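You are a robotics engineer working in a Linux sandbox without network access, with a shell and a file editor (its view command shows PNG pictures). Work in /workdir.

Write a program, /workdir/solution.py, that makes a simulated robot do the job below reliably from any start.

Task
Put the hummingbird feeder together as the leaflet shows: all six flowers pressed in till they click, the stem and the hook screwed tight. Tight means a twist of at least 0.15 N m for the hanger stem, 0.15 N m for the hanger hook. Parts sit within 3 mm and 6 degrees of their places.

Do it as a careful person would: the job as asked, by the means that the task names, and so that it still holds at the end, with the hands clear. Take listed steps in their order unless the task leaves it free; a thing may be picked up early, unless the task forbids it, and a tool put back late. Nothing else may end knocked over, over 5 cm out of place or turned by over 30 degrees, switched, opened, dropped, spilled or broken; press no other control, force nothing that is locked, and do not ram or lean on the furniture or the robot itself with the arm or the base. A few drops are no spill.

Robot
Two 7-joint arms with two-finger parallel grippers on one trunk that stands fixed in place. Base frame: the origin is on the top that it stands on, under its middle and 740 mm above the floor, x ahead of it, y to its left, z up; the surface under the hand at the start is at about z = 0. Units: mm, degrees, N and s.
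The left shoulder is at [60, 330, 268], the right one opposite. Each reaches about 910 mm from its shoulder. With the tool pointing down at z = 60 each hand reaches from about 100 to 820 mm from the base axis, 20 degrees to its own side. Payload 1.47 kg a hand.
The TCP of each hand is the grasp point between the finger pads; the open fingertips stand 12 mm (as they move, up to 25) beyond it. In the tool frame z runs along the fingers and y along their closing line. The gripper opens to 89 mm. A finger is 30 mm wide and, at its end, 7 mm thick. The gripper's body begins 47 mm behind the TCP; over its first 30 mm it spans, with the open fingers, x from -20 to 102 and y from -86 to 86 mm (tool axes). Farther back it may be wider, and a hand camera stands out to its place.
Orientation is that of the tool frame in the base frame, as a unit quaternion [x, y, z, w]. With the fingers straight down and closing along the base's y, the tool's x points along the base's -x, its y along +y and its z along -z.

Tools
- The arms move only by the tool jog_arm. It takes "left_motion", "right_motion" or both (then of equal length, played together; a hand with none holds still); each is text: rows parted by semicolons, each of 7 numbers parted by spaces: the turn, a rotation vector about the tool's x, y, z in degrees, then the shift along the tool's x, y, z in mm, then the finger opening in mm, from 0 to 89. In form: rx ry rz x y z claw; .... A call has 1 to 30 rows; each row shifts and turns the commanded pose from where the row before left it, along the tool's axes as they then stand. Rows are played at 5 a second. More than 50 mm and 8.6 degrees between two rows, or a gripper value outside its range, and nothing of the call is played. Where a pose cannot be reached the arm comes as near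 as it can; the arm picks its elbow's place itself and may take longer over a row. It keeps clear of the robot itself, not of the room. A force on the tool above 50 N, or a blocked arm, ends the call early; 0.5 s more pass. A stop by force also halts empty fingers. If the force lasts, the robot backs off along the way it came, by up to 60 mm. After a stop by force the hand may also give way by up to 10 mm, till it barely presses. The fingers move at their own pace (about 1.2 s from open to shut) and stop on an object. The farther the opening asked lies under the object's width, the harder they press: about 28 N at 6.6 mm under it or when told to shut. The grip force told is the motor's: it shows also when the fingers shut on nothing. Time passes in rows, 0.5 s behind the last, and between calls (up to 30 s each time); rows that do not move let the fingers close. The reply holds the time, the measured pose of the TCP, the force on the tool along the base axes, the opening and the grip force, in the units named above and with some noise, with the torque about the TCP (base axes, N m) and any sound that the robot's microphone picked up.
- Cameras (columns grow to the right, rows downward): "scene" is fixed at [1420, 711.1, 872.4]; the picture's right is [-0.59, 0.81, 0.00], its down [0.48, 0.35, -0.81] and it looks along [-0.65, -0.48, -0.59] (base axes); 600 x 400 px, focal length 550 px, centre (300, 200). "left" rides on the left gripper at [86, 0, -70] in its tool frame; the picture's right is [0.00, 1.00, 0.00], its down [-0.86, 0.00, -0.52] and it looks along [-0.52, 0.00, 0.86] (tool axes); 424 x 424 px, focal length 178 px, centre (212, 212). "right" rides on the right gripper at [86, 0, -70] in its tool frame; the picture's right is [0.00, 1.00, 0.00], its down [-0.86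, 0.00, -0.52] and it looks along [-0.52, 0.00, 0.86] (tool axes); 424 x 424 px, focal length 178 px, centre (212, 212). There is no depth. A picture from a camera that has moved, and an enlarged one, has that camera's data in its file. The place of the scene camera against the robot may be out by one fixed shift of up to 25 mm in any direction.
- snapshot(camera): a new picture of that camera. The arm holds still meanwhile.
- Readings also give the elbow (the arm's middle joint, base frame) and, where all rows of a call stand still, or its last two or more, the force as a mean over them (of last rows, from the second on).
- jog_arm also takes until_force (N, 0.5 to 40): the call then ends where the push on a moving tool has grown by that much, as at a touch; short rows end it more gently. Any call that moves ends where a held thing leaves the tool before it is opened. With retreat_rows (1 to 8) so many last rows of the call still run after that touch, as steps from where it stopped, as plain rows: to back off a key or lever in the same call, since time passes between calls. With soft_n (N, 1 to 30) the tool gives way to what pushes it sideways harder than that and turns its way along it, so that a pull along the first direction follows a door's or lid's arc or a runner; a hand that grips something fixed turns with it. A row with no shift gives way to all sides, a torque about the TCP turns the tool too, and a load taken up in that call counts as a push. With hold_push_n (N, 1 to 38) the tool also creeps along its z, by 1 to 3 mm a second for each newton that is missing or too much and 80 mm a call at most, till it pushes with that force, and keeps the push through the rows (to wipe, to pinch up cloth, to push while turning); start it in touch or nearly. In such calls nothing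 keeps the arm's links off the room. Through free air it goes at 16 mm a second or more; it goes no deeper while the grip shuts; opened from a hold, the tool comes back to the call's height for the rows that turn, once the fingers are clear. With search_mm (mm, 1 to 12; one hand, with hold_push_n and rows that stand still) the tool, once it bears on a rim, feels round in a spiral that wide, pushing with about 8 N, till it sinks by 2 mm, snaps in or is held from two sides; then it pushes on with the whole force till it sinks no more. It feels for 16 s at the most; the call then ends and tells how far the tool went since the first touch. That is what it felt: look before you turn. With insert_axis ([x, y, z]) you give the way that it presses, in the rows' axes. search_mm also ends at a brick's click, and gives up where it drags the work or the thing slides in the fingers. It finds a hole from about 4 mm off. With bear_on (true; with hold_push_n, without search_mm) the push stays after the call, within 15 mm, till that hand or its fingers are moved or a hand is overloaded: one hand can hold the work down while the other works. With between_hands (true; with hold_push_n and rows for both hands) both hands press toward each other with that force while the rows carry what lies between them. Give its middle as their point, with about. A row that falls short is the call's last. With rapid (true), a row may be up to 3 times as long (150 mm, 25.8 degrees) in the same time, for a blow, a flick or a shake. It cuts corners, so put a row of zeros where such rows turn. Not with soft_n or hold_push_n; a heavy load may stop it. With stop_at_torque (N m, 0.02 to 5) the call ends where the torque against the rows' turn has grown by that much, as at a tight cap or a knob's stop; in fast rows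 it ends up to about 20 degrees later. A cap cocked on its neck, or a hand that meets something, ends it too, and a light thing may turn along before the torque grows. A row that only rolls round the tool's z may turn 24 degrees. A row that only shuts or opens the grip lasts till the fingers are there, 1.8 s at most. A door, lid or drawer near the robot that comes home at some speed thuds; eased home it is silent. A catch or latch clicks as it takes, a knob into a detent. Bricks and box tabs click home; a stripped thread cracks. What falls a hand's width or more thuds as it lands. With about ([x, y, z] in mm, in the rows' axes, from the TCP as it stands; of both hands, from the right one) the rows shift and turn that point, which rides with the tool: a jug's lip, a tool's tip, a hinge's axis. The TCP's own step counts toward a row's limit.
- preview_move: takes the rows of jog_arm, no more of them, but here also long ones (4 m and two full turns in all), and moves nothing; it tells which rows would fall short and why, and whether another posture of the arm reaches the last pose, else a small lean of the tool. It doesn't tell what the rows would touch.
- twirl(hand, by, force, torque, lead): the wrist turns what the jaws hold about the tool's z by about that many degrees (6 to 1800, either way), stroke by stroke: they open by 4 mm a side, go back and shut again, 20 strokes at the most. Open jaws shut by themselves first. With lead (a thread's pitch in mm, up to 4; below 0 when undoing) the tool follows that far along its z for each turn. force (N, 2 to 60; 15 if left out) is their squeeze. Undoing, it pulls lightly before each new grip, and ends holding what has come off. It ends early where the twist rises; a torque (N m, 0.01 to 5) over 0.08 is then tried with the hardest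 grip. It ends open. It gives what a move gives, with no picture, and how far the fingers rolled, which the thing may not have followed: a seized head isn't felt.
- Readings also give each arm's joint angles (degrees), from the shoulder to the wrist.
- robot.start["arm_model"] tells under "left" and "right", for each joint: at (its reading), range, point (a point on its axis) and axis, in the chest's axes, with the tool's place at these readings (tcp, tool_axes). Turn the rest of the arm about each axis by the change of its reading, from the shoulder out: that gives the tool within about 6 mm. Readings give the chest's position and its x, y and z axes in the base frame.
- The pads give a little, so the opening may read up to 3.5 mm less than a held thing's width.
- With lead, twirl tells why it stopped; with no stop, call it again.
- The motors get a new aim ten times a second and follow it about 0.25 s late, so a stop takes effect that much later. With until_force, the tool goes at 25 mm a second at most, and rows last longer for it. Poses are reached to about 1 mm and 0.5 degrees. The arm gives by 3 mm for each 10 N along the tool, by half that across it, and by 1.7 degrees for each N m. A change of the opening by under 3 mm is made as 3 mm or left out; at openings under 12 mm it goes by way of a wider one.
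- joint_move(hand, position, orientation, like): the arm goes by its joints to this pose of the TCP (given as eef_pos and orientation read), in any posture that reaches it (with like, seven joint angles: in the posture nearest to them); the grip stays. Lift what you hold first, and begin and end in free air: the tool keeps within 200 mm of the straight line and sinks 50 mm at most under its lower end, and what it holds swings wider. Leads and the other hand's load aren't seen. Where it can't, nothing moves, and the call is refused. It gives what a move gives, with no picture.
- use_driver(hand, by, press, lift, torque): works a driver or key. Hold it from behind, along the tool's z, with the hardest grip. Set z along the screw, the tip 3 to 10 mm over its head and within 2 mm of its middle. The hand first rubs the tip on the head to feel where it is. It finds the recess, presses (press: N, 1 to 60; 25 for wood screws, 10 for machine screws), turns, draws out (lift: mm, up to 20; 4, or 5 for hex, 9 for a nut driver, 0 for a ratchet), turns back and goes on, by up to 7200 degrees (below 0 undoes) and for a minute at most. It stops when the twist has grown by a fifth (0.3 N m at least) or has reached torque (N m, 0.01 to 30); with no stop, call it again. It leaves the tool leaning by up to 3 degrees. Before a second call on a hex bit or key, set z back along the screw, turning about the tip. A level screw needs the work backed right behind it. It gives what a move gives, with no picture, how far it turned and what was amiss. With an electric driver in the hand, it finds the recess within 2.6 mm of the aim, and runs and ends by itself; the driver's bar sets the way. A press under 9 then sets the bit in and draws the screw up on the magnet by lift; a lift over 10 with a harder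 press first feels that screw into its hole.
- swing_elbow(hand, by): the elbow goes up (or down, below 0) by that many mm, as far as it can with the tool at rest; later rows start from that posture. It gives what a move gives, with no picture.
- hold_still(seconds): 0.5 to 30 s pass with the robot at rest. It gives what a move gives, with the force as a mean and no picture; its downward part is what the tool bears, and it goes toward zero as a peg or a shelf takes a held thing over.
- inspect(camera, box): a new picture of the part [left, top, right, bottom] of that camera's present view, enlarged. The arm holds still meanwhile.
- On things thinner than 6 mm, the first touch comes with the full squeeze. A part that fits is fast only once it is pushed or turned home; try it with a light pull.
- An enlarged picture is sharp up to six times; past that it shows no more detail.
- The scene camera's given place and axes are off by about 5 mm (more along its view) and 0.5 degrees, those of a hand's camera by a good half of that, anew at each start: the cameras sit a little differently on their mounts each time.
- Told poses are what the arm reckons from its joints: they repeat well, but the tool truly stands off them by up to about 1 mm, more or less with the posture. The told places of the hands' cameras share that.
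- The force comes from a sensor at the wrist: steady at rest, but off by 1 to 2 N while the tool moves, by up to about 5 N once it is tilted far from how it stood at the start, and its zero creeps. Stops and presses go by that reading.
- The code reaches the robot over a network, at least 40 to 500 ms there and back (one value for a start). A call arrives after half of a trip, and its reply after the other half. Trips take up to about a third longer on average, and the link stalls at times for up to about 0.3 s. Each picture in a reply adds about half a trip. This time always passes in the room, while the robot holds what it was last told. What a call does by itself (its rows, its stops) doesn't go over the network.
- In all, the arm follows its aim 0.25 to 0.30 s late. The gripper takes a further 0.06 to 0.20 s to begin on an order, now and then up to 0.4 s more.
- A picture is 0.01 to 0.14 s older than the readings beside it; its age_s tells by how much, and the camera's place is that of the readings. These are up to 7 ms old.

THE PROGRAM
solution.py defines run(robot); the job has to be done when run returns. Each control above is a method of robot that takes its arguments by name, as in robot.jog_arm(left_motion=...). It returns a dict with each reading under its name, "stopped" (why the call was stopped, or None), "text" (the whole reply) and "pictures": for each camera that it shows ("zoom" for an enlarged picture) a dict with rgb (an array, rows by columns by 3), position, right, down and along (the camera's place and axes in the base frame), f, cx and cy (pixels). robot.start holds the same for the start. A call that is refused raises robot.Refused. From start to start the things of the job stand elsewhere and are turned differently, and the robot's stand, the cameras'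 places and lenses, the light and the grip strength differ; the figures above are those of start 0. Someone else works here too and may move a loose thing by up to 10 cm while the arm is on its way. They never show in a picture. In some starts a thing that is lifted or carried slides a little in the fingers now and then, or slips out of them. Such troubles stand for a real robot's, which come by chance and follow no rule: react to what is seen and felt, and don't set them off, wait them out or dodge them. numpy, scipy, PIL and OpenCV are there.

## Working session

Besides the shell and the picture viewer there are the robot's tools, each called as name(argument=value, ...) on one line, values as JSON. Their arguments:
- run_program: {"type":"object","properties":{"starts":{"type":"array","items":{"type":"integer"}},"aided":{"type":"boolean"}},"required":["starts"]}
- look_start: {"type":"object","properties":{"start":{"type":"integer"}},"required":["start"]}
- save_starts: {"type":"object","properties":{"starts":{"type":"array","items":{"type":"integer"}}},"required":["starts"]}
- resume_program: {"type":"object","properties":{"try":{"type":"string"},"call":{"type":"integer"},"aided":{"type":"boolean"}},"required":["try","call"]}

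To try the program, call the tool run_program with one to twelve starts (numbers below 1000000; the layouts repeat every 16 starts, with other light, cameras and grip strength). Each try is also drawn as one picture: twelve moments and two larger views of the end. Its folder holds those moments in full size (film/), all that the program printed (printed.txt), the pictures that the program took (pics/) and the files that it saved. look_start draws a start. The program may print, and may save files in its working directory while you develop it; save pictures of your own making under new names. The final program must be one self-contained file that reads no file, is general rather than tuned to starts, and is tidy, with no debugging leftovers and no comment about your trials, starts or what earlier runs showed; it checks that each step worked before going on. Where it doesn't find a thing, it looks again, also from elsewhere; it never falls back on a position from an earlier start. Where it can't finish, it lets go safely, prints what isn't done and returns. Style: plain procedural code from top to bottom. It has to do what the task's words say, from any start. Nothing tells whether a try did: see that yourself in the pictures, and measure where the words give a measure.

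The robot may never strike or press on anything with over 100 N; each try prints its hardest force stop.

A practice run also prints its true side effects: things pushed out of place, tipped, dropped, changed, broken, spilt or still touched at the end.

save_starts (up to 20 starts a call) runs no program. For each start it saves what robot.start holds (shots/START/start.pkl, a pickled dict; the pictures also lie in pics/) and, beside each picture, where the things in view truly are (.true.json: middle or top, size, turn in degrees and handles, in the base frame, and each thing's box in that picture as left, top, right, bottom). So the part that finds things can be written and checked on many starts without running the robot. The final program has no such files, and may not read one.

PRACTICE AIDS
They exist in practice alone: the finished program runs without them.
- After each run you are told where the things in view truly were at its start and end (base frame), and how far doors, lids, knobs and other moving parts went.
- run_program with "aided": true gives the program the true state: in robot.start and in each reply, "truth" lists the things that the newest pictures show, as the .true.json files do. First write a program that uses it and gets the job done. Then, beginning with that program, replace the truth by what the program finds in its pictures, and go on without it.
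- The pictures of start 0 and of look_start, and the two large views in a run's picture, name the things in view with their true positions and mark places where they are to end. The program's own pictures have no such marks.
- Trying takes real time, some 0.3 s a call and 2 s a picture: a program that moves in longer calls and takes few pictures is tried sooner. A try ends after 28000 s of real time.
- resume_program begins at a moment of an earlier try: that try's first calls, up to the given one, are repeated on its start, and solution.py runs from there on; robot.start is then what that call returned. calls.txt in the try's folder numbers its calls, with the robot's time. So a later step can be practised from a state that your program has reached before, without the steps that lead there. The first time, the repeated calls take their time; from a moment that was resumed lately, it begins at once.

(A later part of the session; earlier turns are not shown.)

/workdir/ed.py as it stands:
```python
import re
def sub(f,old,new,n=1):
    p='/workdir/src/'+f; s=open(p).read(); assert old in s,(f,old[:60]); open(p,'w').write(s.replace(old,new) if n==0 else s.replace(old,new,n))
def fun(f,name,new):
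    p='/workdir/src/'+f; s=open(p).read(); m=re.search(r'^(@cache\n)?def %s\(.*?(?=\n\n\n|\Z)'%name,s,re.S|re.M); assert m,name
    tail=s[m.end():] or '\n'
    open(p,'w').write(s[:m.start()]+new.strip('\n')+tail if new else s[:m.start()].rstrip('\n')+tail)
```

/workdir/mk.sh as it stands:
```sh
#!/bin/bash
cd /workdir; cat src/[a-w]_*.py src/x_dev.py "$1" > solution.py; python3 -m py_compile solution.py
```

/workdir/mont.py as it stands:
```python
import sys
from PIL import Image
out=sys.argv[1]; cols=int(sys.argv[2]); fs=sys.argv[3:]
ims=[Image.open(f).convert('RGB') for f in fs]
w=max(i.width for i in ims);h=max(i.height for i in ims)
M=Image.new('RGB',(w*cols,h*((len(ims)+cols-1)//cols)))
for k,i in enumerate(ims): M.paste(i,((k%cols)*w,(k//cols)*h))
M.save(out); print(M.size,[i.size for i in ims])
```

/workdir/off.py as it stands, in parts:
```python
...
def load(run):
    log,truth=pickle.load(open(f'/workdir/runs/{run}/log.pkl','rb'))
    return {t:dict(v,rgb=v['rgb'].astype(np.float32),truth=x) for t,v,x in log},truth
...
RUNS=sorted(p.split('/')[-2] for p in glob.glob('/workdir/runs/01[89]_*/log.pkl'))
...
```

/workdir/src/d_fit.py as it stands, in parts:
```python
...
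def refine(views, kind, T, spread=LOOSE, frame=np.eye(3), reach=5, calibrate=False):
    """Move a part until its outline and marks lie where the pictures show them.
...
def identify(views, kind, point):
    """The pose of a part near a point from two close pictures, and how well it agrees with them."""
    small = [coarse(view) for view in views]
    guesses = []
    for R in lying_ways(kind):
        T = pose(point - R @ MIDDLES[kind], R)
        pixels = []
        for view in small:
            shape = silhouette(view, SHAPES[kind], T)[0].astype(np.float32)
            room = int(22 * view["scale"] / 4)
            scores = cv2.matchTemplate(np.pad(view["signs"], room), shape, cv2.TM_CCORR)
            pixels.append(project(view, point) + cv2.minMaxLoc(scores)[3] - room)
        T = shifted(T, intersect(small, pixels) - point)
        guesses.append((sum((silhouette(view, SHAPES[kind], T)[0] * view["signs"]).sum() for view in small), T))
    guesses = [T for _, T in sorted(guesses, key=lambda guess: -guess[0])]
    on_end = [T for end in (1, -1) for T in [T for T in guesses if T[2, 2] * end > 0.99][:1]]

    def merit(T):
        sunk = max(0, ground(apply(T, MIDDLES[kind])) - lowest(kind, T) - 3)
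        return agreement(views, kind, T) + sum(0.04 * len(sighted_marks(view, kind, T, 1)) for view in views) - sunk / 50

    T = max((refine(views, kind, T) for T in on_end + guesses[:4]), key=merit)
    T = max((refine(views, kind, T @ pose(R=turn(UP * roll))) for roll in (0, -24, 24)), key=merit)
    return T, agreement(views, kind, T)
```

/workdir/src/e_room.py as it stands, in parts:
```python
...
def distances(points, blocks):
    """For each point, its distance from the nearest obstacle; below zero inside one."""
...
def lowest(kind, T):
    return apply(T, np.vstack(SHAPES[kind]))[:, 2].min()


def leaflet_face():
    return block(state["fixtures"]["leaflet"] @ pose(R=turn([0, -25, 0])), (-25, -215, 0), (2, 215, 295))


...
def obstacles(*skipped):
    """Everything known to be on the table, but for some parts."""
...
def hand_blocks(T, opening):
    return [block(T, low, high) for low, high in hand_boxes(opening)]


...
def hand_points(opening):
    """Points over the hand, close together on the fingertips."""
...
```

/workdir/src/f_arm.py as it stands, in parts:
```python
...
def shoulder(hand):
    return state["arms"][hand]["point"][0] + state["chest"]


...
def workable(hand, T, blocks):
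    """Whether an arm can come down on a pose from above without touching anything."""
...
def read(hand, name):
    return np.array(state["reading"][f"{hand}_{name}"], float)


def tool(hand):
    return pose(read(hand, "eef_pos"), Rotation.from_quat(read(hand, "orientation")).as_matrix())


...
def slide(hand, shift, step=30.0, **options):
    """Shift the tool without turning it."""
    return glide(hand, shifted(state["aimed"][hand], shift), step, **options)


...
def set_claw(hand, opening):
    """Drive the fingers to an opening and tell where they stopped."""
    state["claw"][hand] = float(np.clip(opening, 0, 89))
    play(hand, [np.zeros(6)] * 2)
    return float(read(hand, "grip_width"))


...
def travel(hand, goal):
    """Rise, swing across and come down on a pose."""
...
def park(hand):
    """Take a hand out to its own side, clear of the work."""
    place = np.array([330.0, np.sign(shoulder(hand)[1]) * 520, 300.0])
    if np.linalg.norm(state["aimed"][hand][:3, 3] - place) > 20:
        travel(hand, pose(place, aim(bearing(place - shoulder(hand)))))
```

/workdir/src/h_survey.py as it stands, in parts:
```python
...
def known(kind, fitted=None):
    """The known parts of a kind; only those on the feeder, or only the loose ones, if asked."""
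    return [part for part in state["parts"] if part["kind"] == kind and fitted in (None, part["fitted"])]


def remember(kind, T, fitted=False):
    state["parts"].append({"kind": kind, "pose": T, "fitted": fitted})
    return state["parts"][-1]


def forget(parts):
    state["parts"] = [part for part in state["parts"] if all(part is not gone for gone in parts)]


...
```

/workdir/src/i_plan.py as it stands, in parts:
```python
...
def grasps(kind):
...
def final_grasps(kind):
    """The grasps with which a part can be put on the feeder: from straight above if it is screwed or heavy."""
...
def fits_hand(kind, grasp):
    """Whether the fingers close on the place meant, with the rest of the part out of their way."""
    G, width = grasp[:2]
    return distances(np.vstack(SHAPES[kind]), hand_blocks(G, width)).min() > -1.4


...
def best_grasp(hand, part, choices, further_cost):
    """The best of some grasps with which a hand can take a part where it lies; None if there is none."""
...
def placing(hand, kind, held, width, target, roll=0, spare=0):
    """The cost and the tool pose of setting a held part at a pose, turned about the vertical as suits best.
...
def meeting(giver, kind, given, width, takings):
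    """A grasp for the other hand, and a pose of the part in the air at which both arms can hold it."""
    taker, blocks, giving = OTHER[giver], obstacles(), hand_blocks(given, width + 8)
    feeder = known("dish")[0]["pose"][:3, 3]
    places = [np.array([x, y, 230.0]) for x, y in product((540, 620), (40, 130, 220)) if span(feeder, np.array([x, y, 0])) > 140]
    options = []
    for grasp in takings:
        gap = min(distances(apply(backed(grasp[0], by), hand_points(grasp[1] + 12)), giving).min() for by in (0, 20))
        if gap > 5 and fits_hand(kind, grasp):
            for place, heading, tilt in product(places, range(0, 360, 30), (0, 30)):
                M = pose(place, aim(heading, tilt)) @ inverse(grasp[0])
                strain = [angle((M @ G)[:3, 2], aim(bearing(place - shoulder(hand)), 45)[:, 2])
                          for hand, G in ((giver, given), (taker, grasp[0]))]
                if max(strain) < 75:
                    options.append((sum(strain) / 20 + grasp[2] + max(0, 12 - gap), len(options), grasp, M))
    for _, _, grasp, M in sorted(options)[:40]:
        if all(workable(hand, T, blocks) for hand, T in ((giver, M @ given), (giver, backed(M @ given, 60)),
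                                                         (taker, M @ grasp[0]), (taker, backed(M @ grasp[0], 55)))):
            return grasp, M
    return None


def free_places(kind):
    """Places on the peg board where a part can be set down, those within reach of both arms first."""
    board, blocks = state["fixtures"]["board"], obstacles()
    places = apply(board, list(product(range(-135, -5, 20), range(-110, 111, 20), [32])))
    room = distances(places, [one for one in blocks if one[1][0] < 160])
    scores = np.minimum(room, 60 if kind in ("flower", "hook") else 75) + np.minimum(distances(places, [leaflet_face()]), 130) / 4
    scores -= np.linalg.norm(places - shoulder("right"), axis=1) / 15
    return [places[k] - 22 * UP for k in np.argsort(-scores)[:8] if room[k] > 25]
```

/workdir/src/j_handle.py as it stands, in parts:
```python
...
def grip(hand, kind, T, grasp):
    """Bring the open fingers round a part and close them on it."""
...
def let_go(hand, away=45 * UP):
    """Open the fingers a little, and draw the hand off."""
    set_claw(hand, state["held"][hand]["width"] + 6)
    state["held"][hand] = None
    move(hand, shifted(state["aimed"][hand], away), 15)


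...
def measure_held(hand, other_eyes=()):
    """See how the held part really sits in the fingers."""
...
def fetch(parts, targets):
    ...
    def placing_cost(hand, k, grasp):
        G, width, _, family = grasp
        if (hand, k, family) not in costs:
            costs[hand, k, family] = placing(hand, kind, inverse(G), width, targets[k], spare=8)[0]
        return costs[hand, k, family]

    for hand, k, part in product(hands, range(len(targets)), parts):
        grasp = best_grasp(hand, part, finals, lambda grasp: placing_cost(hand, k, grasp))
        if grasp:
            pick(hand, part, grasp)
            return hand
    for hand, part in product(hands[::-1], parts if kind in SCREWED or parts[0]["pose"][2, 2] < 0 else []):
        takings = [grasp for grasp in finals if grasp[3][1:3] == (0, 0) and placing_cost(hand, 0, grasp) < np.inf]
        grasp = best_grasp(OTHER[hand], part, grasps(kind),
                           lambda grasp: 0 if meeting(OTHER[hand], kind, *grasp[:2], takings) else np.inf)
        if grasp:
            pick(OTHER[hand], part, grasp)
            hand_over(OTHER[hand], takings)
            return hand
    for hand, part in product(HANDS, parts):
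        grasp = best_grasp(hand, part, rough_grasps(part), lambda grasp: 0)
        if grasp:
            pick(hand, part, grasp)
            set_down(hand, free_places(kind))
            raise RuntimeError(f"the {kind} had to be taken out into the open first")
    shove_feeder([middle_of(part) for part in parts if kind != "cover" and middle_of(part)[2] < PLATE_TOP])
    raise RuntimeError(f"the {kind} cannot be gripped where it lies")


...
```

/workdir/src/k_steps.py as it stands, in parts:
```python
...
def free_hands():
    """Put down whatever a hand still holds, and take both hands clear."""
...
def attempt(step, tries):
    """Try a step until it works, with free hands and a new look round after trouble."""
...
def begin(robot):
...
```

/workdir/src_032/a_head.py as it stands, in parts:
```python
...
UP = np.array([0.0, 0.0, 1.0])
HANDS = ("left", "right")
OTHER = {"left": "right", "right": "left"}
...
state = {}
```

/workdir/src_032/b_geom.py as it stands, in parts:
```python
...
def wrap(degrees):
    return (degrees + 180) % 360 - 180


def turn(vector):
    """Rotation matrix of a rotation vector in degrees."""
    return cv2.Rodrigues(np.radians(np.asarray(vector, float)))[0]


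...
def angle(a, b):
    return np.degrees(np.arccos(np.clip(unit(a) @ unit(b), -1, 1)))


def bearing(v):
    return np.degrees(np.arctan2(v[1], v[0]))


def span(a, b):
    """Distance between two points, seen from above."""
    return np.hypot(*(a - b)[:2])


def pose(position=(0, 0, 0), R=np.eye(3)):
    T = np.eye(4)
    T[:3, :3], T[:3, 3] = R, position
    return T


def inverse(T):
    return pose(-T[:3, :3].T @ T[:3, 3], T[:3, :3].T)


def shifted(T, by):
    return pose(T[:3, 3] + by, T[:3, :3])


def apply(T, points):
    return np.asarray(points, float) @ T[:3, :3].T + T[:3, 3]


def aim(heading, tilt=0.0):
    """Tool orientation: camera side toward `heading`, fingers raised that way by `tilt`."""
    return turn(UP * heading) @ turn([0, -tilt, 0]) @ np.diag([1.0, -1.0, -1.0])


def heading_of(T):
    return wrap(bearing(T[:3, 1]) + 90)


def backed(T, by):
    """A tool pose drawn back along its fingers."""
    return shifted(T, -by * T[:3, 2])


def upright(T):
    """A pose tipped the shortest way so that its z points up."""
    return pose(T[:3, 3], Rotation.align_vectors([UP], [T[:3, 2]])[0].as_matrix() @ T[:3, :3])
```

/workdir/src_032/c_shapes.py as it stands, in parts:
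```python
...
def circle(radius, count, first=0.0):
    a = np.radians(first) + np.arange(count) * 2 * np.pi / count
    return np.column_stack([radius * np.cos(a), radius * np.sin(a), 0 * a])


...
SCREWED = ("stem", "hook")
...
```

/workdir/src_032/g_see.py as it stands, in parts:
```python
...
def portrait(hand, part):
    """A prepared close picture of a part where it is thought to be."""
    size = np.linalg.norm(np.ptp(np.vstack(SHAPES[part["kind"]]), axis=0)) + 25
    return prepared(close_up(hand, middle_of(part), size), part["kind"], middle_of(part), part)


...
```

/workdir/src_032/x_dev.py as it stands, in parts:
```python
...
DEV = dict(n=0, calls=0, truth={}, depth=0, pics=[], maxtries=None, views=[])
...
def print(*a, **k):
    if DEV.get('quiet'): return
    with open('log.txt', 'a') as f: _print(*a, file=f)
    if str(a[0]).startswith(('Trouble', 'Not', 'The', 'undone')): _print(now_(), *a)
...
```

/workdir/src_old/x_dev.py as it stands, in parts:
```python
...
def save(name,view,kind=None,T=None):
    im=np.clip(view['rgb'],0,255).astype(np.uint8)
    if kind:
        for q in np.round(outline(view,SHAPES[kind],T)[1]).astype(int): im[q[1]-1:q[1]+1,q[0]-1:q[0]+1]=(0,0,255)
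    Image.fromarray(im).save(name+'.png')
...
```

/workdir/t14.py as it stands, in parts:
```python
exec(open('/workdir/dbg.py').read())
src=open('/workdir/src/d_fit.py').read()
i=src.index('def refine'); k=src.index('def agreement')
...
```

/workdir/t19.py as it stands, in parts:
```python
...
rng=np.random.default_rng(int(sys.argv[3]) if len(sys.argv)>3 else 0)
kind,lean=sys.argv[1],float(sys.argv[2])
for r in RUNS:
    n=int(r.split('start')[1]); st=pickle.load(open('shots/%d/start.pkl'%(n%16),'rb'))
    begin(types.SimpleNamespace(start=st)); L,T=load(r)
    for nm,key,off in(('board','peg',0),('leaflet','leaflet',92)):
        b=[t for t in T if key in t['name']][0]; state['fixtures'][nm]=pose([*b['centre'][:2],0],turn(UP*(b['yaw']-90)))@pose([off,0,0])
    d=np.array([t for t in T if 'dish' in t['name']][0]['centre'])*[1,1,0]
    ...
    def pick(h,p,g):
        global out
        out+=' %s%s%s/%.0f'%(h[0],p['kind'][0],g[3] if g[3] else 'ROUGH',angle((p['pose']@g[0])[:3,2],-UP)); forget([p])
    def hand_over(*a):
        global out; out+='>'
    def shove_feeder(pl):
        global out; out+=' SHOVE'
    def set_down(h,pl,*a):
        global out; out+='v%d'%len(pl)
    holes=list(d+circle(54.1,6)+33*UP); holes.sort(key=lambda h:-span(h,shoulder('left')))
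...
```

```bash
cd /workdir && python3 mont.py v/m.jpg 2 runs/032_start109/d069* runs/032_start109/d080* runs/032_start109/d078* && python3 -c "
from PIL import Image
i=Image.open('v/m.jpg'); print(i.size); i.thumbnail((1300,1300)); i.save('v/m.jpg')"
```

```text
(1696, 848) [(848, 424), (424, 424), (848, 424)]
(1696, 848)
```

View /workdir/v/m.jpg

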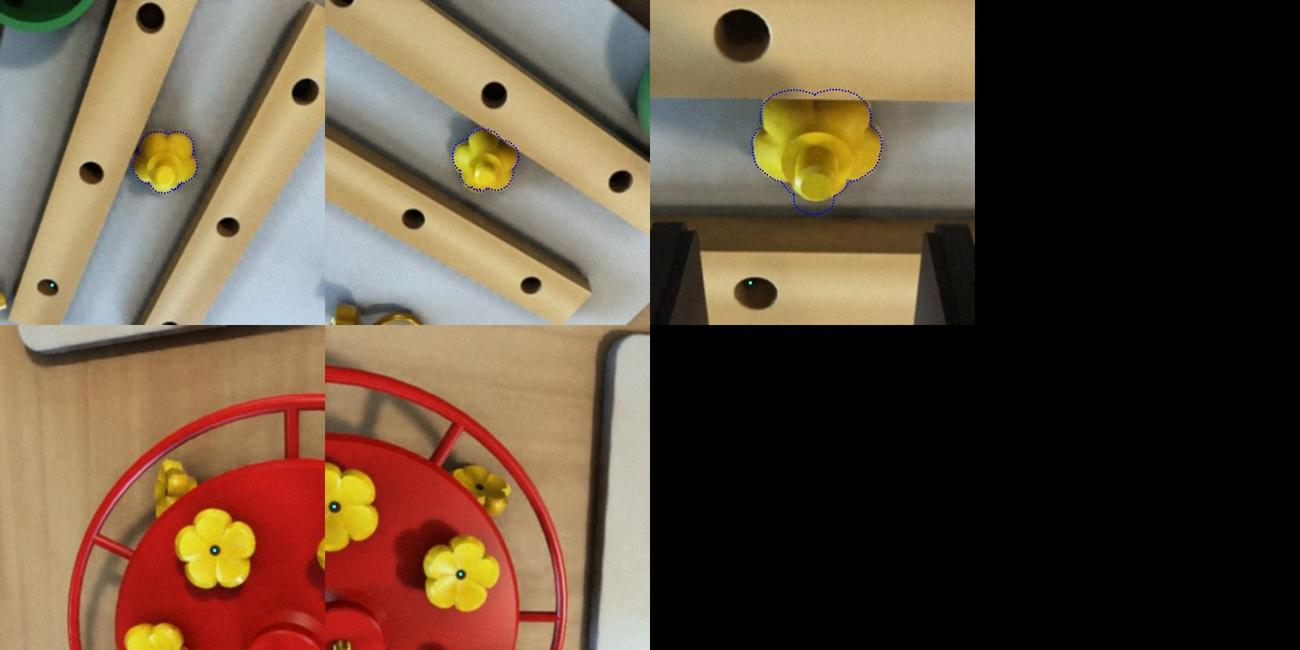

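```bash
cd /workdir && python3 - <<'E'
from ed import *
sub('b_geom.py','''def upright(T):
    """A pose tipped the shortest way so that its z points up."""
    return pose(T[:3, 3], Rotation.align_vectors([UP], [T[:3, 2]])[0].as_matrix() @ T[:3, :3])''',
'''def upright(T, way=UP):
    """A pose tipped the shortest way so that its z points up, or another way."""
    return pose(T[:3, 3], Rotation.align_vectors([way], [T[:3, 2]])[0].as_matrix() @ T[:3, :3])''')
sub('d_fit.py','''    T = max((refine(views, kind, T @ pose(R=turn(UP * roll))) for roll in (0, -24, 24)), key=merit)
''','''    T = max((refine(views, kind, T @ pose(R=turn(UP * roll))) for roll in (0, -24, 24)), key=merit)
    if kind == "flower" and angle(T[:3, 2], -UP) < 18:
        T = refine(views, kind, upright(T @ pose(20 * UP), -UP) @ pose(-20 * UP), (9, 9, 9, 0.02, 0.02, 30))
''')
sub('i_plan.py','product(places, range(0, 360, 30), (0, 30)):','product(places, range(0, 360, 30), (0, 30) if kind in SCREWED else (60,)):')
sub('j_handle.py','''        takings = [grasp for grasp in finals if grasp[3][1:3] == (0, 0) and placing_cost(hand, 0, grasp) < np.inf]
''','''        takings = [grasp for grasp in finals if grasp[3][1:] in ((0, 0, 16), (48, -8, 3))
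                   and (grasp[3][1] == 0) == (kind in SCREWED) and placing_cost(hand, 0, grasp) < np.inf]
''')
E
timeout 280 python3 t19.py flower 180
```

```text
L1 | [-44,-121] lfROUGH/0v8 !e open first | [-14,-77] lfROUGH/0v8 !e open first 118s
```

```bash
cd /workdir && cat > t20.py <<'E'
exec(open('/workdir/t19.py').read().split('for r in RUNS:')[0].replace('kind,lean=sys.argv[1],float(sys.argv[2])','kind,lean="flower",180'))
r=RUNS[0]
n=int(r.split('start')[1]); st=pickle.load(open('shots/%d/start.pkl'%(n%16),'rb'))
begin(types.SimpleNamespace(start=st)); L,T=load(r)
for nm,key,off in(('board','peg',0),('leaflet','leaflet',92)):
    b=[t for t in T if key in t['name']][0]; state['fixtures'][nm]=pose([*b['centre'][:2],0],turn(UP*(b['yaw']-90)))@pose([off,0,0])
d=np.array([t for t in T if 'dish' in t['name']][0]['centre'])*[1,1,0]
remember('dish',pose(d),True); remember('cover',pose(d+27*UP),True)
holes=list(d+circle(54.1,6)+33*UP); holes.sort(key=lambda h:-span(h,shoulder('left')))
takings=[g for g in final_grasps(kind) if g[3][1:]==(48,-8,3)]
print(len(takings), placing('right',kind,inverse(takings[0][0]),29.5,pose(holes[0]),spare=8)[0], placing('left',kind,inverse(takings[0][0]),29.5,pose(holes[0]),spare=8)[0], sum(fits_hand(kind,g) for g in takings))
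for g in grasps(kind):
    if g[3][0]==4 and abs(g[3][1])>=156 and abs(wrap(heading_of(g[0])-heading_of(grasps(kind)[0][0])))<1 and g[3][2]==0:
        giving=hand_blocks(g[0],g[1]+8)
        gaps=[min(distances(apply(backed(t[0],by),hand_points(t[1]+12)),giving).min() for by in (0,20)) for t in takings]
        t0=time.time(); m=meeting('left',kind,g[0],g[1],takings)
        print(g[3],fits_hand(kind,g),np.round(gaps[::2]).astype(int),m is not None,'%.1fs'%(time.time()-t0))
E
python3 t20.py
```

```text
24 0.06289720292951652 0.08878221495369493 24
(4, -168, 0, 3) True [8 5 3 9 6 3 7 3 6 9 3 5] False 0.1s
(4, -168, 0, 6) False [6 4 3 8 5 1 6 1 5 8 3 4] False 0.1s
(4, -168, 0, 11) False [4 1 2 6 0 0 2 0 0 6 2 1] False 0.1s
(4, -168, 0, 16) False [-1 -2  1  3 -1  0 -1  0 -1  3  1 -2] False 0.0s
(4, -156, 0, 3) True [8 4 3 9 6 1 6 1 6 9 3 4] False 0.1s
(4, -156, 0, 6) False [6 3 3 9 6 1 5 1 6 9 3 3] False 0.1s
(4, -156, 0, 11) False [ 4 -1  3  7  3  0  1  0  3  7  3 -1] False 0.1s
(4, -156, 0, 16) False [-1 -2  1  4 -2 -1 -1 -1 -2  4  1 -2] False 0.0s
(4, 156, 0, 3) True [6 1 6 9 3 4 8 4 3 9 6 1] False 0.1s
(4, 156, 0, 6) False [5 1 6 9 3 3 6 3 3 9 6 1] False 0.1s
(4, 156, 0, 11) False [ 1  0  3  7  3 -1  4 -1  3  7  3  0] False 0.0s
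(4, 156, 0, 16) False [-1 -1 -2  4  1 -2 -1 -2  1  4 -2 -1] False 0.0s
(4, 168, 0, 3) True [7 3 6 9 3 5 8 5 3 9 6 3] False 0.1s
(4, 168, 0, 6) False [6 1 5 8 3 4 6 4 3 8 5 1] False 0.1s
(4, 168, 0, 11) False [2 0 0 6 2 1 4 1 2 6 0 0] False 0.1s
(4, 168, 0, 16) False [-1  0 -1  3  1 -2 -1 -2  1  3 -1  0] False 0.0s
(4, 180, 0, 3) True [8 5 5 9 5 5 8 5 5 9 5 5] False 0.2s
(4, 180, 0, 6) False [6 2 3 8 3 2 6 2 3 8 3 2] False 0.0s
(4, 180, 0, 11) False [3 1 1 6 1 1 3 1 1 6 1 1] False 0.0s
(4, 180, 0, 16) False [-1 -2  1  6  1 -2 -1 -2  1  6  1 -2] False 0.0s
```

```bash
cd /workdir && python3 - <<'E'
from ed import *
sub('i_plan.py','(0, 30) if kind in SCREWED else (60,)):','(0, 30)):')
sub('j_handle.py','''    for hand, part in product(hands[::-1], parts if kind in SCREWED or parts[0]["pose"][2, 2] < 0 else []):
        takings = [grasp for grasp in finals if grasp[3][1:] in ((0, 0, 16), (48, -8, 3))
                   and (grasp[3][1] == 0) == (kind in SCREWED) and placing_cost(hand, 0, grasp) < np.inf]
        grasp = best_grasp(OTHER[hand], part, grasps(kind),
                           lambda grasp: 0 if meeting(OTHER[hand], kind, *grasp[:2], takings) else np.inf)
        if grasp:
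            pick(OTHER[hand], part, grasp)
            hand_over(OTHER[hand], takings)
            return hand
''','''    for part in parts if kind in SCREWED else []:
        grasp = best_grasp("left", part, grasps(kind), lambda grasp: 0 if meeting(kind, *grasp[:2]) else np.inf)
        if grasp:
            pick("left", part, grasp)
            hand_over()
            return "right"
    for hand, part in product(HANDS, [part for part in parts if kind == "flower" and part["pose"][2, 2] < 0]):
        grasp = best_grasp(hand, part, [grasp for grasp in grasps(kind) if grasp[3][:2] == (4, 156)], lambda grasp: 0)
        if grasp:
            pick(hand, part, grasp)
            state["held"][hand]["rest"] = pose(R=aim(0, 66)) @ state["held"][hand]["pose"]
            set_down(hand, free_places(kind))
            raise RuntimeError("a flower that lay on its face had to be turned over first")
''')
fun('i_plan.py','meeting','''
def meeting(kind, given, width):
    """For a part in the left hand: a grasp for the right one, and a pose in the air at which both can hold it."""
    blocks, giving = obstacles(), hand_blocks(given, width + 8)
    feeder = known("dish")[0]["pose"][:3, 3]
    places = [np.array([x, y, 230.0]) for x, y in product((540, 620), (40, 130, 220)) if span(feeder, np.array([x, y, 0])) > 140]
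    options = []
    for grasp in final_grasps(kind):
        gap = min(distances(apply(backed(grasp[0], by), hand_points(grasp[1] + 12)), giving).min() for by in (0, 20))
        if gap > 5 and fits_hand(kind, grasp):
            for place, heading, tilt in product(places, range(0, 360, 30), (0, 30)):
                M = pose(place, aim(heading, tilt)) @ inverse(grasp[0])
                strain = [angle((M @ G)[:3, 2], aim(bearing(place - shoulder(hand)), 45)[:, 2])
                          for hand, G in zip(HANDS, (given, grasp[0]))]
                if max(strain) < 75:
                    options.append((sum(strain) / 20 + grasp[2] + max(0, 12 - gap), len(options), grasp, M))
    for _, _, grasp, M in sorted(options)[:40]:
        if all(workable(hand, backed(M @ G, by), blocks) for hand, G in zip(HANDS, (given, grasp[0])) for by in (0, 60)):
            return grasp, M
    return None
''')
fun('j_handle.py','hand_over','''
def hand_over():
    """Pass the part in the left hand to the right one, in the air."""
    held = state["held"]["left"]
    kind = held["kind"]
    measure_held("left")
    plan = meeting(kind, inverse(held["pose"]), held["width"])
    if plan is None:
        raise RuntimeError(f"the {kind} cannot be handed over")
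    grasp, M = plan
    set_claw("right", grasp[1] + 12)
    travel("left", M @ inverse(held["pose"]))
    travel("right", backed(M @ grasp[0], 55))
    measure_held("left")
    part = {"kind": kind, "pose": tool("left") @ held["pose"]}
    T = refine([portrait("right", part)], kind, part["pose"], (1.5, 1.5, 0.5, 1, 1, 3), reach=3)
    grip("right", kind, T, grasp)
    state["held"]["right"]["rest"] = upright(T)
    let_go("left", -60 * tool("left")[:3, 2])
    measure_held("right", ["left"])
    park("left")
''')
E
grep -n "rest\"" src/*.py
python3 - <<'E'
s=open('/workdir/t19.py').read()
s=s.replace("""forget([p])
    def hand_over""","""forget([p]); state['held'][h]=dict(kind=p['kind'],pose=inverse(g[0]),width=g[1],rest=p['pose'])
    def hand_over""")
s=s.replace("""        global out; out+='v%d'%len(pl)""","""        global out
        held=state['held'][h]; rest=pose(R=held['rest'][:3,:3]); ok=0
        for k,place in enumerate(pl):
            T=placing(h,held['kind'],held['pose'],held['width'],shifted(rest,place-UP*lowest(held['kind'],rest)+6*UP))[1]
            if T is not None: break
        out+='v%d/%d lean %.0f hd %s'%(k,len(pl),angle(rest[:3,2],UP),None if T is None else round(heading_of(T))); state['held'][h]=None""")
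open('/workdir/t19.py','w').write(s)
E
timeout 280 python3 t19.py flower 180
```

```text
src/j_handle.py:24:    state["held"][hand] = {"kind": kind, "pose": held, "width": width, "rest": T}
src/j_handle.py:57:    kind, rest = held["kind"], pose(R=held["rest"][:3, :3])
src/j_handle.py:101:    state["held"]["right"]["rest"] = upright(T)
src/j_handle.py:161:            state["held"][hand]["rest"] = pose(R=aim(0, 66)) @ state["held"][hand]["pose"]
L1 | [-44,-121] lf(4,156,0,3)/24v4/8 lean 90 hd -75 !d over first | [-14,-77] lf(4,156,0,3)/24v0/8 lean 90 hd -90 !d over first 2s
L3 | [-40,-158] lf(4,156,0,3)/24v0/8 lean 90 hd -90 !d over first | [-71,-197] lf(4,156,0,3)/24v0/8 lean 90 hd -90 !d over first 1s
L6 | [6,-157] SHOVE !here it lies | [-7,-122] lf(4,156,0,3)/24v6/8 lean 90 hd -90 !d over first 2s
L9 | [-112,-60] lf(4,156,0,3)/24v7/8 lean 90 hd None !d over first | [-55,-38] lf(4,156,0,3)/24v7/8 lean 90 hd None !d over first 1s
L2 | [75,-1] lf(4,156,0,3)/24v1/8 lean 90 hd 60 !d over first | [22,-161] lf(4,156,0,3)/24v1/8 lean 90 hd 60 !d over first 1s
L4 | [-65,-161] lf(4,156,0,3)/24v7/8 lean 90 hd None !d over first | [74,-61] lf(4,156,8,3)/24v7/8 lean 90 hd None !d over first 1s
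L5 | [106,-187] lf(4,156,0,3)/24v6/8 lean 90 hd 105 !d over first | [-5,-179] lf(4,156,0,3)/24v6/8 lean 90 hd 105 !d over first 1s
L7 | [9,-183] lfROUGH/0v0/8 lean 180 hd -35 !e open first | [68,-169] lf(4,156,0,3)/24v7/8 lean 90 hd None !d over first 2s
L8 | [-116,-163] lf(4,156,0,3)/24v1/8 lean 90 hd 75 !d over first | [-150,-193] lf(4,156,0,3)/24v1/8 lean 90 hd 75 !d over first 1s
L10 | [92,-192] lf(4,156,0,3)/24v0/8 lean 90 hd -135 !d over first | [205,-70] lf(4,156,0,3)/24v0/8 lean 90 hd -135 !d over first 1s
L11 | [208,-146] lf(4,156,0,3)/24v7/8 lean 90 hd None !d over first | [208,-148] lf(4,156,0,3)/24v7/8 lean 90 hd None !d over first 2s
L12 | [80,-51] lf(4,156,0,3)/24v7/8 lean 90 hd None !d over first | [301,-108] SHOVE !here it lies 1s
L13 | [-129,-219] lf(4,156,0,3)/24v0/8 lean 90 hd -90 !d over first | [-149,-169] lf(4,156,0,3)/24v0/8 lean 90 hd -90 !d over first 1s
L14 | [-205,-208] lf(4,156,0,3)/24v0/8 lean 90 hd -90 !d over first | [-52,-178] lf(4,156,0,3)/24v0/8 lean 90 hd -90 !d over first 1s
L15 | [15,-188] lf(4,156,0,3)/24v0/8 lean 90 hd -90 !d over first | [84,-173] lf(4,156,0,3)/24v0/8 lean 90 hd -90 !d over first 1s
L0 | [-116,-174] lf(4,156,0,3)/24v0/8 lean 90 hd -90 !d over first | [-81,-113] lf(4,156,0,3)/24v0/8 lean 90 hd -90 !d over first 1s
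```

```bash
cd /workdir && python3 - <<'E'
from ed import *
fun('i_plan.py','free_places','''
def free_places(kind):
    """Places where a part can be set down: on the peg board, within reach of both arms if may be, then beside it."""
    board, blocks = state["fixtures"]["board"], [one for one in obstacles() if one[1][0] < 160]
    places = []
    for xs, ys, z in ((range(-135, -5, 20), range(-110, 111, 20), 10), (range(-140, 141, 40), (-225, -185, 185), 0)):
        grid = apply(board, list(product(xs, ys, [z + 22])))
        room = distances(grid, blocks)
        scores = np.minimum(room, 60 if kind in ("flower", "hook") else 75) + np.minimum(distances(grid, [leaflet_face()]), 130) / 4
        scores -= np.linalg.norm(grid - shoulder("right"), axis=1) / 15
        places += [grid[k] - 22 * UP for k in np.argsort(-scores)[:12] if room[k] > 25]
    return places
''')
fun('j_handle.py','set_down','''
def set_down(hand, places, rest=None):
    """Put a held part down on the first of some places that will do, lying as it lay or as `rest` says."""
    held = state["held"][hand]
    kind, rest = held["kind"], pose(R=(held["rest"] if rest is None else rest)[:3, :3])
    for place in places:
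        target = shifted(rest, place - UP * lowest(kind, rest))
        T = placing(hand, kind, held["pose"], held["width"], shifted(target, 6 * UP))[1]
        if T is not None:
            travel(hand, shifted(T, 15 * UP))
            slide(hand, -26 * UP, 4, until_force=3)
            if kind == "cover":
                remember(kind, tool(hand) @ held["pose"])
            return let_go(hand)
    raise RuntimeError(f"there is no room to put the {kind} down")
''')
sub('j_handle.py','''            state["held"][hand]["rest"] = pose(R=aim(0, 66)) @ state["held"][hand]["pose"]
            set_down(hand, free_places(kind))
''','''            set_down(hand, free_places(kind), pose(R=aim(0, 64)) @ state["held"][hand]["pose"])
''')
s=open('/workdir/t19.py').read()
s=s.replace("rest=pose(R=held['rest'][:3,:3])","rest=pose(R=(a[0] if a else held['rest'])[:3,:3])")
open('/workdir/t19.py','w').write(s)
E
timeout 280 python3 t19.py flower 180
```

```text
L1 | [-44,-121] lf(4,156,0,3)/24v0/24 lean 92 hd -90 !d over first | [-14,-77] lf(4,156,0,3)/24v0/24 lean 92 hd -90 !d over first 1s
L3 | [-40,-158] lf(4,156,0,3)/24v0/24 lean 92 hd -75 !d over first | [-71,-197] lf(4,156,0,3)/24v0/24 lean 92 hd -75 !d over first 1s
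L6 | [6,-157] SHOVE !here it lies | [-7,-122] lf(4,156,0,3)/24v2/21 lean 92 hd -75 !d over first 2s
L9 | [-112,-60] lf(4,156,0,3)/24v14/23 lean 92 hd -90 !d over first | [-55,-38] lf(4,156,0,3)/24v14/23 lean 92 hd -90 !d over first 2s
L2 | [75,-1] lf(4,156,0,3)/24v1/24 lean 92 hd 60 !d over first | [22,-161] lf(4,156,0,3)/24v1/24 lean 92 hd 60 !d over first 1s
L4 | [-65,-161] lf(4,156,0,3)/24v3/24 lean 92 hd -60 !d over first | [74,-61] lf(4,156,8,3)/24v23/24 lean 92 hd None !d over first 1s
L5 | [106,-187] lf(4,156,0,3)/24v2/24 lean 92 hd 60 !d over first | [-5,-179] lf(4,156,0,3)/24v2/24 lean 92 hd 60 !d over first 1s
L7 | [9,-183] lfROUGH/0v0/24 lean 180 hd -35 !e open first | [68,-169] lf(4,156,0,3)/24v1/24 lean 92 hd -90 !d over first 1s
L8 | [-116,-163] lf(4,156,0,3)/24v0/24 lean 92 hd -60 !d over first | [-150,-193] lf(4,156,0,3)/24v0/24 lean 92 hd -60 !d over first 1s
L10 | [92,-192] lf(4,156,0,3)/24v0/24 lean 92 hd -135 !d over first | [205,-70] lf(4,156,0,3)/24v0/24 lean 92 hd -135 !d over first 1s
L11 | [208,-146] lf(4,156,0,3)/24v0/24 lean 92 hd -75 !d over first | [208,-148] lf(4,156,0,3)/24v0/24 lean 92 hd -75 !d over first 1s
L12 | [80,-51] lf(4,156,0,3)/24v3/24 lean 92 hd -75 !d over first | [301,-108] SHOVE !here it lies 1s
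L13 | [-129,-219] lf(4,156,0,3)/24v0/24 lean 92 hd -90 !d over first | [-149,-169] lf(4,156,0,3)/24v0/24 lean 92 hd -90 !d over first 1s
L14 | [-205,-208] lf(4,156,0,3)/24v0/24 lean 92 hd -90 !d over first | [-52,-178] lf(4,156,0,3)/24v0/24 lean 92 hd -90 !d over first 1s
L15 | [15,-188] lf(4,156,0,3)/24v0/24 lean 92 hd -75 !d over first | [84,-173] lf(4,156,0,3)/24v0/24 lean 92 hd -75 !d over first 1s
L0 | [-116,-174] lf(4,156,0,3)/24v0/24 lean 92 hd -90 !d over first | [-81,-113] lf(4,156,0,3)/24v0/24 lean 92 hd -75 !d over first 1s
```

```bash
cd /workdir && cat > e.py <<'E'
def run(robot):
    calls, st, pictures = pickle.load(open('/workdir/runs/032_start109/state_free3.pkl', 'rb'))
    state.update(st, robot=robot, unclear=[]); robot.start = dict(robot.start, pictures=pictures); DEV['calls'] = calls
    state['calibrated'] = {'right'}; state['mount']['left'] = np.zeros(6)
    forget([p for p in state['parts'] if not p['fitted'] or p['kind'] == 'flower'])
    known('cover')[0]['pose'][2, 3] = 27; known('dish')[0]['pose'][2, 3] = 0
    free_hands()
    attempt(set_flowers, 10)
    attempt(free_hands, 2)
E
./mk.sh e.py && sed -n 330,337p runs/032_start109/calls.txt | cut -c1-150
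```

```text
330 628.8 s jog_arm
331 631.6 s joint_move
332 633.3 s jog_arm
333 633.8 s inspect
334 636.6 s jog_arm
335 638.7 s joint_move
336 640.9 s jog_arm
337 644.4 s joint_move
```

resume_program(try="032_start109", call=334, aided=true)

```text
start 109: the program ran to its end; ended at 1079 s after 227 calls; force stops 0; side effects: none; picture: runs/033_start109/film.png
truly, at the start (base frame, mm): feeder dish middle [594.0, -154.0, 30.0], turned 51.0 degrees; feeder cover middle [609.0, -408.0, 24.0], turned 163.0 degrees; ant moat middle [725.0, 85.0, 25.0], turned -96.0 degrees; feeder flower middle [431.0, 129.0, 22.0], turned 32.0 degrees; feeder flower middle [439.0, 47.0, 22.0], turned 15.0 degrees; feeder flower middle [707.0, 261.0, 19.0], turned 112.0 degrees; feeder flower middle [638.0, 215.0, 22.0], turned -152.0 degrees; feeder flower middle [561.0, 48.0, 22.0], turned 24.0 degrees; feeder flower middle [654.0, 312.0, 9.0], turned 145.0 degrees; hanger stem middle [497.0, 78.0, 65.0], turned 89.0 degrees; hanger hook middle [531.0, 143.0, 18.0], turned 11.0 degrees; feeder leaflet middle [263.0, -181.0, 133.0], turned 91.0 degrees; white peg board middle [568.0, 163.0, 12.0], turned 89.0 degrees
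truly, at the end (base frame, mm): feeder dish middle [595.0, -155.0, 30.0], turned 52.0 degrees; feeder cover middle [596.0, -156.0, 41.0], turned -176.0 degrees; ant moat middle [725.0, 85.0, 25.0], turned -96.0 degrees; feeder flower middle [572.0, -204.0, 44.0], turned 20.0 degrees; feeder flower middle [621.0, -107.0, 44.0], turned -97.0 degrees; feeder flower middle [626.0, -201.0, 44.0], turned 57.0 degrees; feeder flower middle [566.0, -111.0, 44.0], turned 148.0 degrees; feeder flower middle [650.0, -152.0, 44.0], turned -29.0 degrees; feeder flower middle [542.0, -159.0, 44.0], turned 45.0 degrees; hanger stem middle [497.0, 78.0, 65.0], turned 89.0 degrees; hanger hook middle [531.0, 143.0, 18.0], turned 11.0 degrees; white cutting board middle [582.0, -436.0, 5.0], turned 95.0 degrees; feeder leaflet middle [263.0, -181.0, 133.0], turned 91.0 degrees
[c484 t922] Trouble: a flower that lay on its face had to be turned over first.
[c511 t978] Trouble: the flower had to be taken out into the open first.
```

```bash
cd /workdir && cat runs/033_start109/log.txt | cut -c1-190
```

```text
    [c334 t633] free_hands 1
== [c336 t637] set_flowers
   [c340 t642] locate left d001 cover [594.9, -157.1, 27.0] tilt 0.1 agree 0.92 moved [-0.  -0.2  0. ] TRUE d=[-1.1 -2.1 -4.2] tilt 0 
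   [c349 t661] calibrate left [-3.89, 2.02, 8.46, 0.2, -0.0, 0.34] d002 cover [596.5, -156.3, 27.2] tilt 0.0 agree 0.91 moved [ 0.7 -0.4  0.2] 
   [c354 t666] locate left d003 cover [596.0, -156.2, 27.2] tilt 0.0 agree 0.99 moved [-0.  0. -0.] TRUE d=[-0.  -1.2 -4. ] tilt 0 
   [c362 t684] examine d005 flower [626.8, -203.6, 39.4] tilt 41.4 agree 0.88 TRUE d=[ 0.2 -0.6  1. ] tilt 40 cpu 7
   [c362 t684] open_holes open 3 filled 2 cpu 7
   [c369 t698] examine d007 flower [645.1, 145.8, 32.7] tilt 180.0 agree 0.92 TRUE d=[ 0.1 -0.2 -0.8] tilt 180 
   [c373 t706] examine d008 flower [699.0, 256.9, 14.2] tilt 59.7 agree 0.92 TRUE d=[ 1.3 -0.5  1. ] tilt 58 
   [c377 t714] examine d009 stem [498.0, 78.0, 9.4] tilt 0.1 agree 0.79 TRUE d=[ 1.   0.1 -0.4] tilt 0 
   [c381 t724] examine d010 flower [648.1, 306.0, 3.8] tilt 56.2 agree 0.93 TRUE d=[0.9 0.8 1.3] tilt 56 
   [c389 t742] examine d011 hook [527.0, 169.4, 21.6] tilt 99.9 agree 0.73 TRUE d=[ 0.3  0.8 -0.9] tilt 101 cpu 6
   [c393 t750] examine d012 moat [726.6, 85.2, 9.7] tilt 0.5 agree 0.97 TRUE d=[ 1.6  0.3 -0.3] tilt 0 
   [c401 t769] pick left (19, -12, -8, 3) w 27.7 hd -41 tl 30 d013 flower [627.4, -203.8, 39.4] tilt 41.2 agree 0.80 moved [ 0.5 -0.2  0. ] 
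   [c407 t777] measure_held d014 flower agree 0.84 shift(tool) [ 0.  -0.2 -0.2] axis change 0.9 w 27.7 TRUE d=[ 0.6 -1.3  0.1] tilt 1 
   [c410 t783] lower [ 620.6 -107.4   39.7] depth 6.4 hd -135 tl 13 
   [c417 t793] locate left d015 cover [595.9, -154.8, 27.2] tilt 0.0 agree 0.99 moved [-0.  0. -0.] TRUE d=[-0.1  0.2 -4. ] tilt 0 
   [c417 t793] open_holes open 3 filled 3 
   [c428 t814] pick left (19, 60, -8, 6) w 28.9 hd 19 tl 3 d018 flower [698.3, 257.8, 14.2] tilt 59.7 agree 0.90 moved [-0.7  0.9 -0. ] 
   [c432 t821] measure_held d019 flower agree 0.88 shift(tool) [ 0.1 -0.4  0.1] axis change 0.7 w 28.5 TRUE d=[ 0.5 -1.1  0.9] tilt 2 
   [c435 t827] lower [ 627.  -201.2   39.7] depth 5.8 hd -45 tl 59 
   [c442 t837] locate left d020 cover [596.1, -155.8, 27.2] tilt 0.0 agree 0.98 moved [-0.  0. -0.] TRUE d=[ 0.1 -0.8 -4. ] tilt 0 
   [c442 t837] open_holes open 2 filled 4 
   [c453 t859] pick left (19, 60, -8, 3) w 28.9 hd 37 tl 13 d023 flower [648.2, 306.3, 3.8] tilt 56.2 agree 0.95 moved [ 0.   0.3 -0. ] 
   [c457 t867] measure_held d024 flower agree 0.88 shift(tool) [-0.1 -0.4  0.1] axis change 0.5 w 28.9 TRUE d=[ 0.8 -0.5  1.8] tilt 1 
   [c460 t873] lower [ 543.6 -159.9   39.7] depth 5.3 hd -75 tl 60 
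   [c467 t884] locate left d025 cover [596.5, -155.9, 27.2] tilt 0.0 agree 0.98 moved [-0. -0. -0.] TRUE d=[ 0.5 -0.9 -4. ] tilt 0 
   [c467 t884] open_holes open 1 filled 5 
   [c478 t909] pick left (4, 156, 0, 3) w 9.1 hd 177 tl 24 d028 flower [644.8, 145.3, 32.7] tilt 180.0 agree 0.74 moved [-0.3 -0.5 -0. ] 
     stop [c482 t919] stopped in row 8 (left force [433.3 168.8  35.3] F [-0.1, -0.8, 0.7] Tz 0.08
   [c484 t922] set_down  
Trouble: a flower that lay on its face had to be turned over first.
    [c484 t922] free_hands 2
   [c490 t934] locate left d029 cover [596.3, -157.4, 27.2] tilt 0.0 agree 0.98 moved [-0.  0. -0.] TRUE d=[ 0.3 -2.4 -4. ] tilt 0 
   [c490 t934] open_holes open 1 filled 5 
   [c497 t946] examine d032 flower [434.3, 152.9, 23.3] tilt 90.2 agree 0.88 TRUE d=[-0.1 -0.6 -0.7] tilt 90 
   [c505 t966] pick left None w 22.8 hd -0 tl 0 d033 flower [434.8, 152.8, 23.3] tilt 90.3 agree 0.85 moved [ 0.4 -0.1  0. ] 
     stop [c509 t974] stopped in row 8 (left force [427.4 142.5  39.2] F [-0.3, -0.7, 0.2] Tz 0.01
   [c511 t978] set_down  
Trouble: the flower had to be taken out into the open first.
    [c511 t978] free_hands 3
   [c524 t1002] survey {'board': ([568.0, 164.0], -1), 'leaflet': ([356.0, -172.0], 0)}[('dish', [601.0, -147.0]), ('cover', [601.0, -148.0]), ('stem', [498.0, 78.0]), ('hook', [527.0, 169.0
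   [c529 t1012] locate left d034 cover [596.3, -155.8, 27.2] tilt 0.0 agree 0.98 moved [ 0.  0. -0.] TRUE d=[ 0.3 -0.8 -4. ] tilt 0 
   [c529 t1012] open_holes open 1 filled 5 
   [c536 t1027] examine d037 flower [435.3, 156.0, 12.7] tilt 58.3 agree 0.92 TRUE d=[ 0.4 -1.5 -0.2] tilt 58 
   [c544 t1046] pick left (19, 60, -8, 3) w 28.9 hd -120 tl 2 d038 flower [435.6, 155.9, 12.7] tilt 58.3 agree 0.91 moved [ 0.3 -0.1 -0. ] 
   [c550 t1057] measure_held d039 flower agree 0.87 shift(tool) [ 0.  -0.4  0.1] axis change 0.2 w 28.9 TRUE d=[ 1.8 -0.4  1.1] tilt 1 
   [c553 t1062] lower [ 568.1 -111.    39.7] depth 6.6 hd -15 tl 60 
   [c560 t1074] locate left d040 cover [596.1, -156.2, 27.2] tilt 0.0 agree 0.98 moved [-0.  0. -0.] TRUE d=[ 0.1 -0.2 -4. ] tilt 0 
   [c560 t1074] open_holes open 0 filled 6 
== [c560 t1074] free_hands
    [c560 t1074] free_hands 4
```

```bash
cd /workdir && python3 - <<'E'
from ed import *
fun('j_handle.py','set_down','''
def set_down(hand, places, ways=()):
    """Put a held part down on the first of some places that will do, lying as it lay or in one of some ways."""
    held = state["held"][hand]
    kind = held["kind"]
    for R, place in product(ways or [held["rest"][:3, :3]], places):
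        T = placing(hand, kind, held["pose"], held["width"], pose(place + UP * (6 - lowest(kind, pose(R=R))), R))[1]
        if T is not None:
            travel(hand, shifted(T, 15 * UP))
            slide(hand, -26 * UP, 4, until_force=3)
            if kind == "cover":
                remember(kind, tool(hand) @ held["pose"])
            return let_go(hand)
    raise RuntimeError(f"there is no room to put the {kind} down")
''')
sub('j_handle.py','''pose(R=aim(0, 64)) @ state["held"][hand]["pose"])''','''[aim(0, tilt) @ state["held"][hand]["pose"][:3, :3] for tilt in (72, 62)])''')
s=open('/workdir/t19.py').read()
a=s.index("        held=state['held'][h]"); b=s.index("    holes=list")
s=s[:a]+"""        held=state['held'][h]; kind=held['kind']
        for k,(R,place) in enumerate(product(a[0] if a else [held['rest'][:3,:3]],pl)):
            T=placing(h,kind,held['pose'],held['width'],pose(place+UP*(6-lowest(kind,pose(R=R))),R))[1]
            if T is not None: break
        out+='v%d/%d lean %.0f hd %s'%(k,len(pl),angle(R[:,2],UP),None if T is None else round(heading_of(T))); state['held'][h]=None
"""+s[b:]
open('/workdir/t19.py','w').write(s)
E
timeout 280 python3 t19.py flower 180 1
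sed -i 's/state_free3/state_free5/' e.py; ./mk.sh e.py; tail -3 runs/032_start109/calls.txt
```

```text
L1 | [-53,-193] lf(4,156,0,3)/24v24/24 lean 94 hd -60 !d over first | [-104,-103] lf(4,156,0,3)/24v24/24 lean 94 hd -60 !d over first 2s
L3 | [-7,-133] lf(4,156,0,3)/24v24/24 lean 94 hd -75 !d over first | [-33,-130] lf(4,156,0,3)/24v24/24 lean 94 hd -75 !d over first 2s
L6 | [4,-124] lf(4,156,0,3)/24v22/21 lean 94 hd -75 !d over first | [34,-132] lf(4,156,0,3)/24v22/21 lean 94 hd -75 !d over first 2s
L9 | [-20,-45] lf(4,156,0,3)/24v37/23 lean 94 hd -75 !d over first | [-205,-69] lf(4,156,0,3)/24v37/23 lean 94 hd -75 !d over first 3s
L2 | [-31,-105] lf(4,156,0,3)/24v25/24 lean 94 hd 60 !d over first | [8,-99] lf(4,156,8,3)/24v25/24 lean 94 hd 45 !d over first 2s
L4 | [-30,-84] lf(4,156,0,3)/24v27/24 lean 94 hd -60 !d over first | [-6,-190] lf(4,156,0,3)/24v26/24 lean 94 hd 60 !d over first 2s
L5 | [28,-172] lf(4,156,0,3)/24v25/24 lean 94 hd 45 !d over first | [-11,-113] lf(4,156,0,3)/24v25/24 lean 94 hd 45 !d over first 2s
L7 | [4,-118] lf(4,156,0,3)/24v25/24 lean 94 hd -75 !d over first | [85,-197] lfROUGH/0v0/24 lean 180 hd -55 !e open first 2s
L8 | [-116,-158] lf(4,156,0,3)/24v24/24 lean 94 hd -60 !d over first | [-118,-81] lfROUGH/0v0/24 lean 180 hd -105 !e open first 2s
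L10 | [194,-79] lf(4,156,0,3)/24v24/24 lean 94 hd -135 !d over first | [146,-107] lf(4,156,0,3)/24v24/24 lean 94 hd -135 !d over first 2s
L11 | [220,-137] lf(4,156,0,3)/24v24/24 lean 94 hd -60 !d over first | [200,-190] lf(4,156,0,3)/24v24/24 lean 94 hd -60 !d over first 2s
L12 | [86,-211] lf(4,156,0,3)/24v27/24 lean 94 hd -75 !d over first | [233,-88] lf(4,156,0,3)/24v27/24 lean 94 hd -75 !d over first 1s
L13 | [-148,-130] lf(4,156,0,3)/24v24/24 lean 94 hd -75 !d over first | [-185,-78] lf(4,156,0,3)/24v24/24 lean 94 hd -75 !d over first 3s
L14 | [-162,-180] lf(4,156,0,3)/24v24/24 lean 94 hd -75 !d over first | [-109,-267] lf(4,156,0,3)/24v24/24 lean 94 hd -75 !d over first 3s
L15 | [19,-158] lf(4,156,0,3)/24v24/24 lean 94 hd -75 !d over first | [25,-131] lf(4,156,0,3)/24v24/24 lean 94 hd -75 !d over first 3s
L0 | [-72,-235] lf(4,156,-8,3)/24v2/24 lean 84 hd -90 !d over first | [-73,-198] lf(4,156,0,3)/24v24/24 lean 94 hd -75 !d over first 2s
423 837.4 s jog_arm
424 839.2 s jog_arm
425 841.6 s joint_move
```

resume_program(try="032_start109", call=424, aided=true)

```text
start 109: the program ran to its end; ended at 1630 s after 403 calls; force stops 0; side effects: hf flower5 on the floor; picture: runs/034_start109/film.png
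truly, at the start (base frame, mm): feeder dish middle [594.0, -154.0, 30.0], turned 51.0 degrees; feeder cover middle [609.0, -408.0, 24.0], turned 163.0 degrees; ant moat middle [725.0, 85.0, 25.0], turned -96.0 degrees; feeder flower middle [431.0, 129.0, 22.0], turned 32.0 degrees; feeder flower middle [439.0, 47.0, 22.0], turned 15.0 degrees; feeder flower middle [707.0, 261.0, 19.0], turned 112.0 degrees; feeder flower middle [638.0, 215.0, 22.0], turned -152.0 degrees; feeder flower middle [561.0, 48.0, 22.0], turned 24.0 degrees; feeder flower middle [654.0, 312.0, 9.0], turned 145.0 degrees; hanger stem middle [497.0, 78.0, 65.0], turned 89.0 degrees; hanger hook middle [531.0, 143.0, 18.0], turned 11.0 degrees; feeder leaflet middle [263.0, -181.0, 133.0], turned 91.0 degrees; white peg board middle [568.0, 163.0, 12.0], turned 89.0 degrees
truly, at the end (base frame, mm): feeder dish middle [595.0, -157.0, 30.0], turned 52.0 degrees; feeder cover middle [596.0, -157.0, 41.0], turned -176.0 degrees; ant moat middle [725.0, 85.0, 25.0], turned -96.0 degrees; feeder flower middle [572.0, -205.0, 44.0], turned 20.0 degrees; feeder flower middle [626.0, -202.0, 44.0], turned -153.0 degrees; feeder flower middle [619.0, -109.0, 44.0], turned 84.0 degrees; feeder flower middle [566.0, -112.0, 44.0], turned 4.0 degrees; feeder flower middle [649.0, -154.0, 44.0], turned -28.0 degrees; hanger stem middle [497.0, 78.0, 65.0], turned 89.0 degrees; hanger hook middle [531.0, 143.0, 18.0], turned 11.0 degrees; white cutting board middle [582.0, -436.0, 5.0], turned 95.0 degrees; feeder leaflet middle [263.0, -181.0, 133.0], turned 91.0 degrees
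[c514 t1019] Trouble: a flower that lay on its face had to be turned over first.
[c541 t1073] Trouble: the flower had to be taken out into the open first.
[c620 t1221] Trouble: no loose flower is to be seen.
[c655 t1288] Trouble: no loose flower is to be seen.
[c700 t1380] Trouble: no loose flower is to be seen.
[c733 t1446] Trouble: no loose flower is to be seen.
[c798 t1575] Trouble: no hole of the cover is seen open.
[c812 t1597] Trouble: the cover is not to be seen clearly.
[c825 t1625] Trouble: the left hand cannot look there.
[c827 t1630] Trouble: the left hand cannot look there.
```

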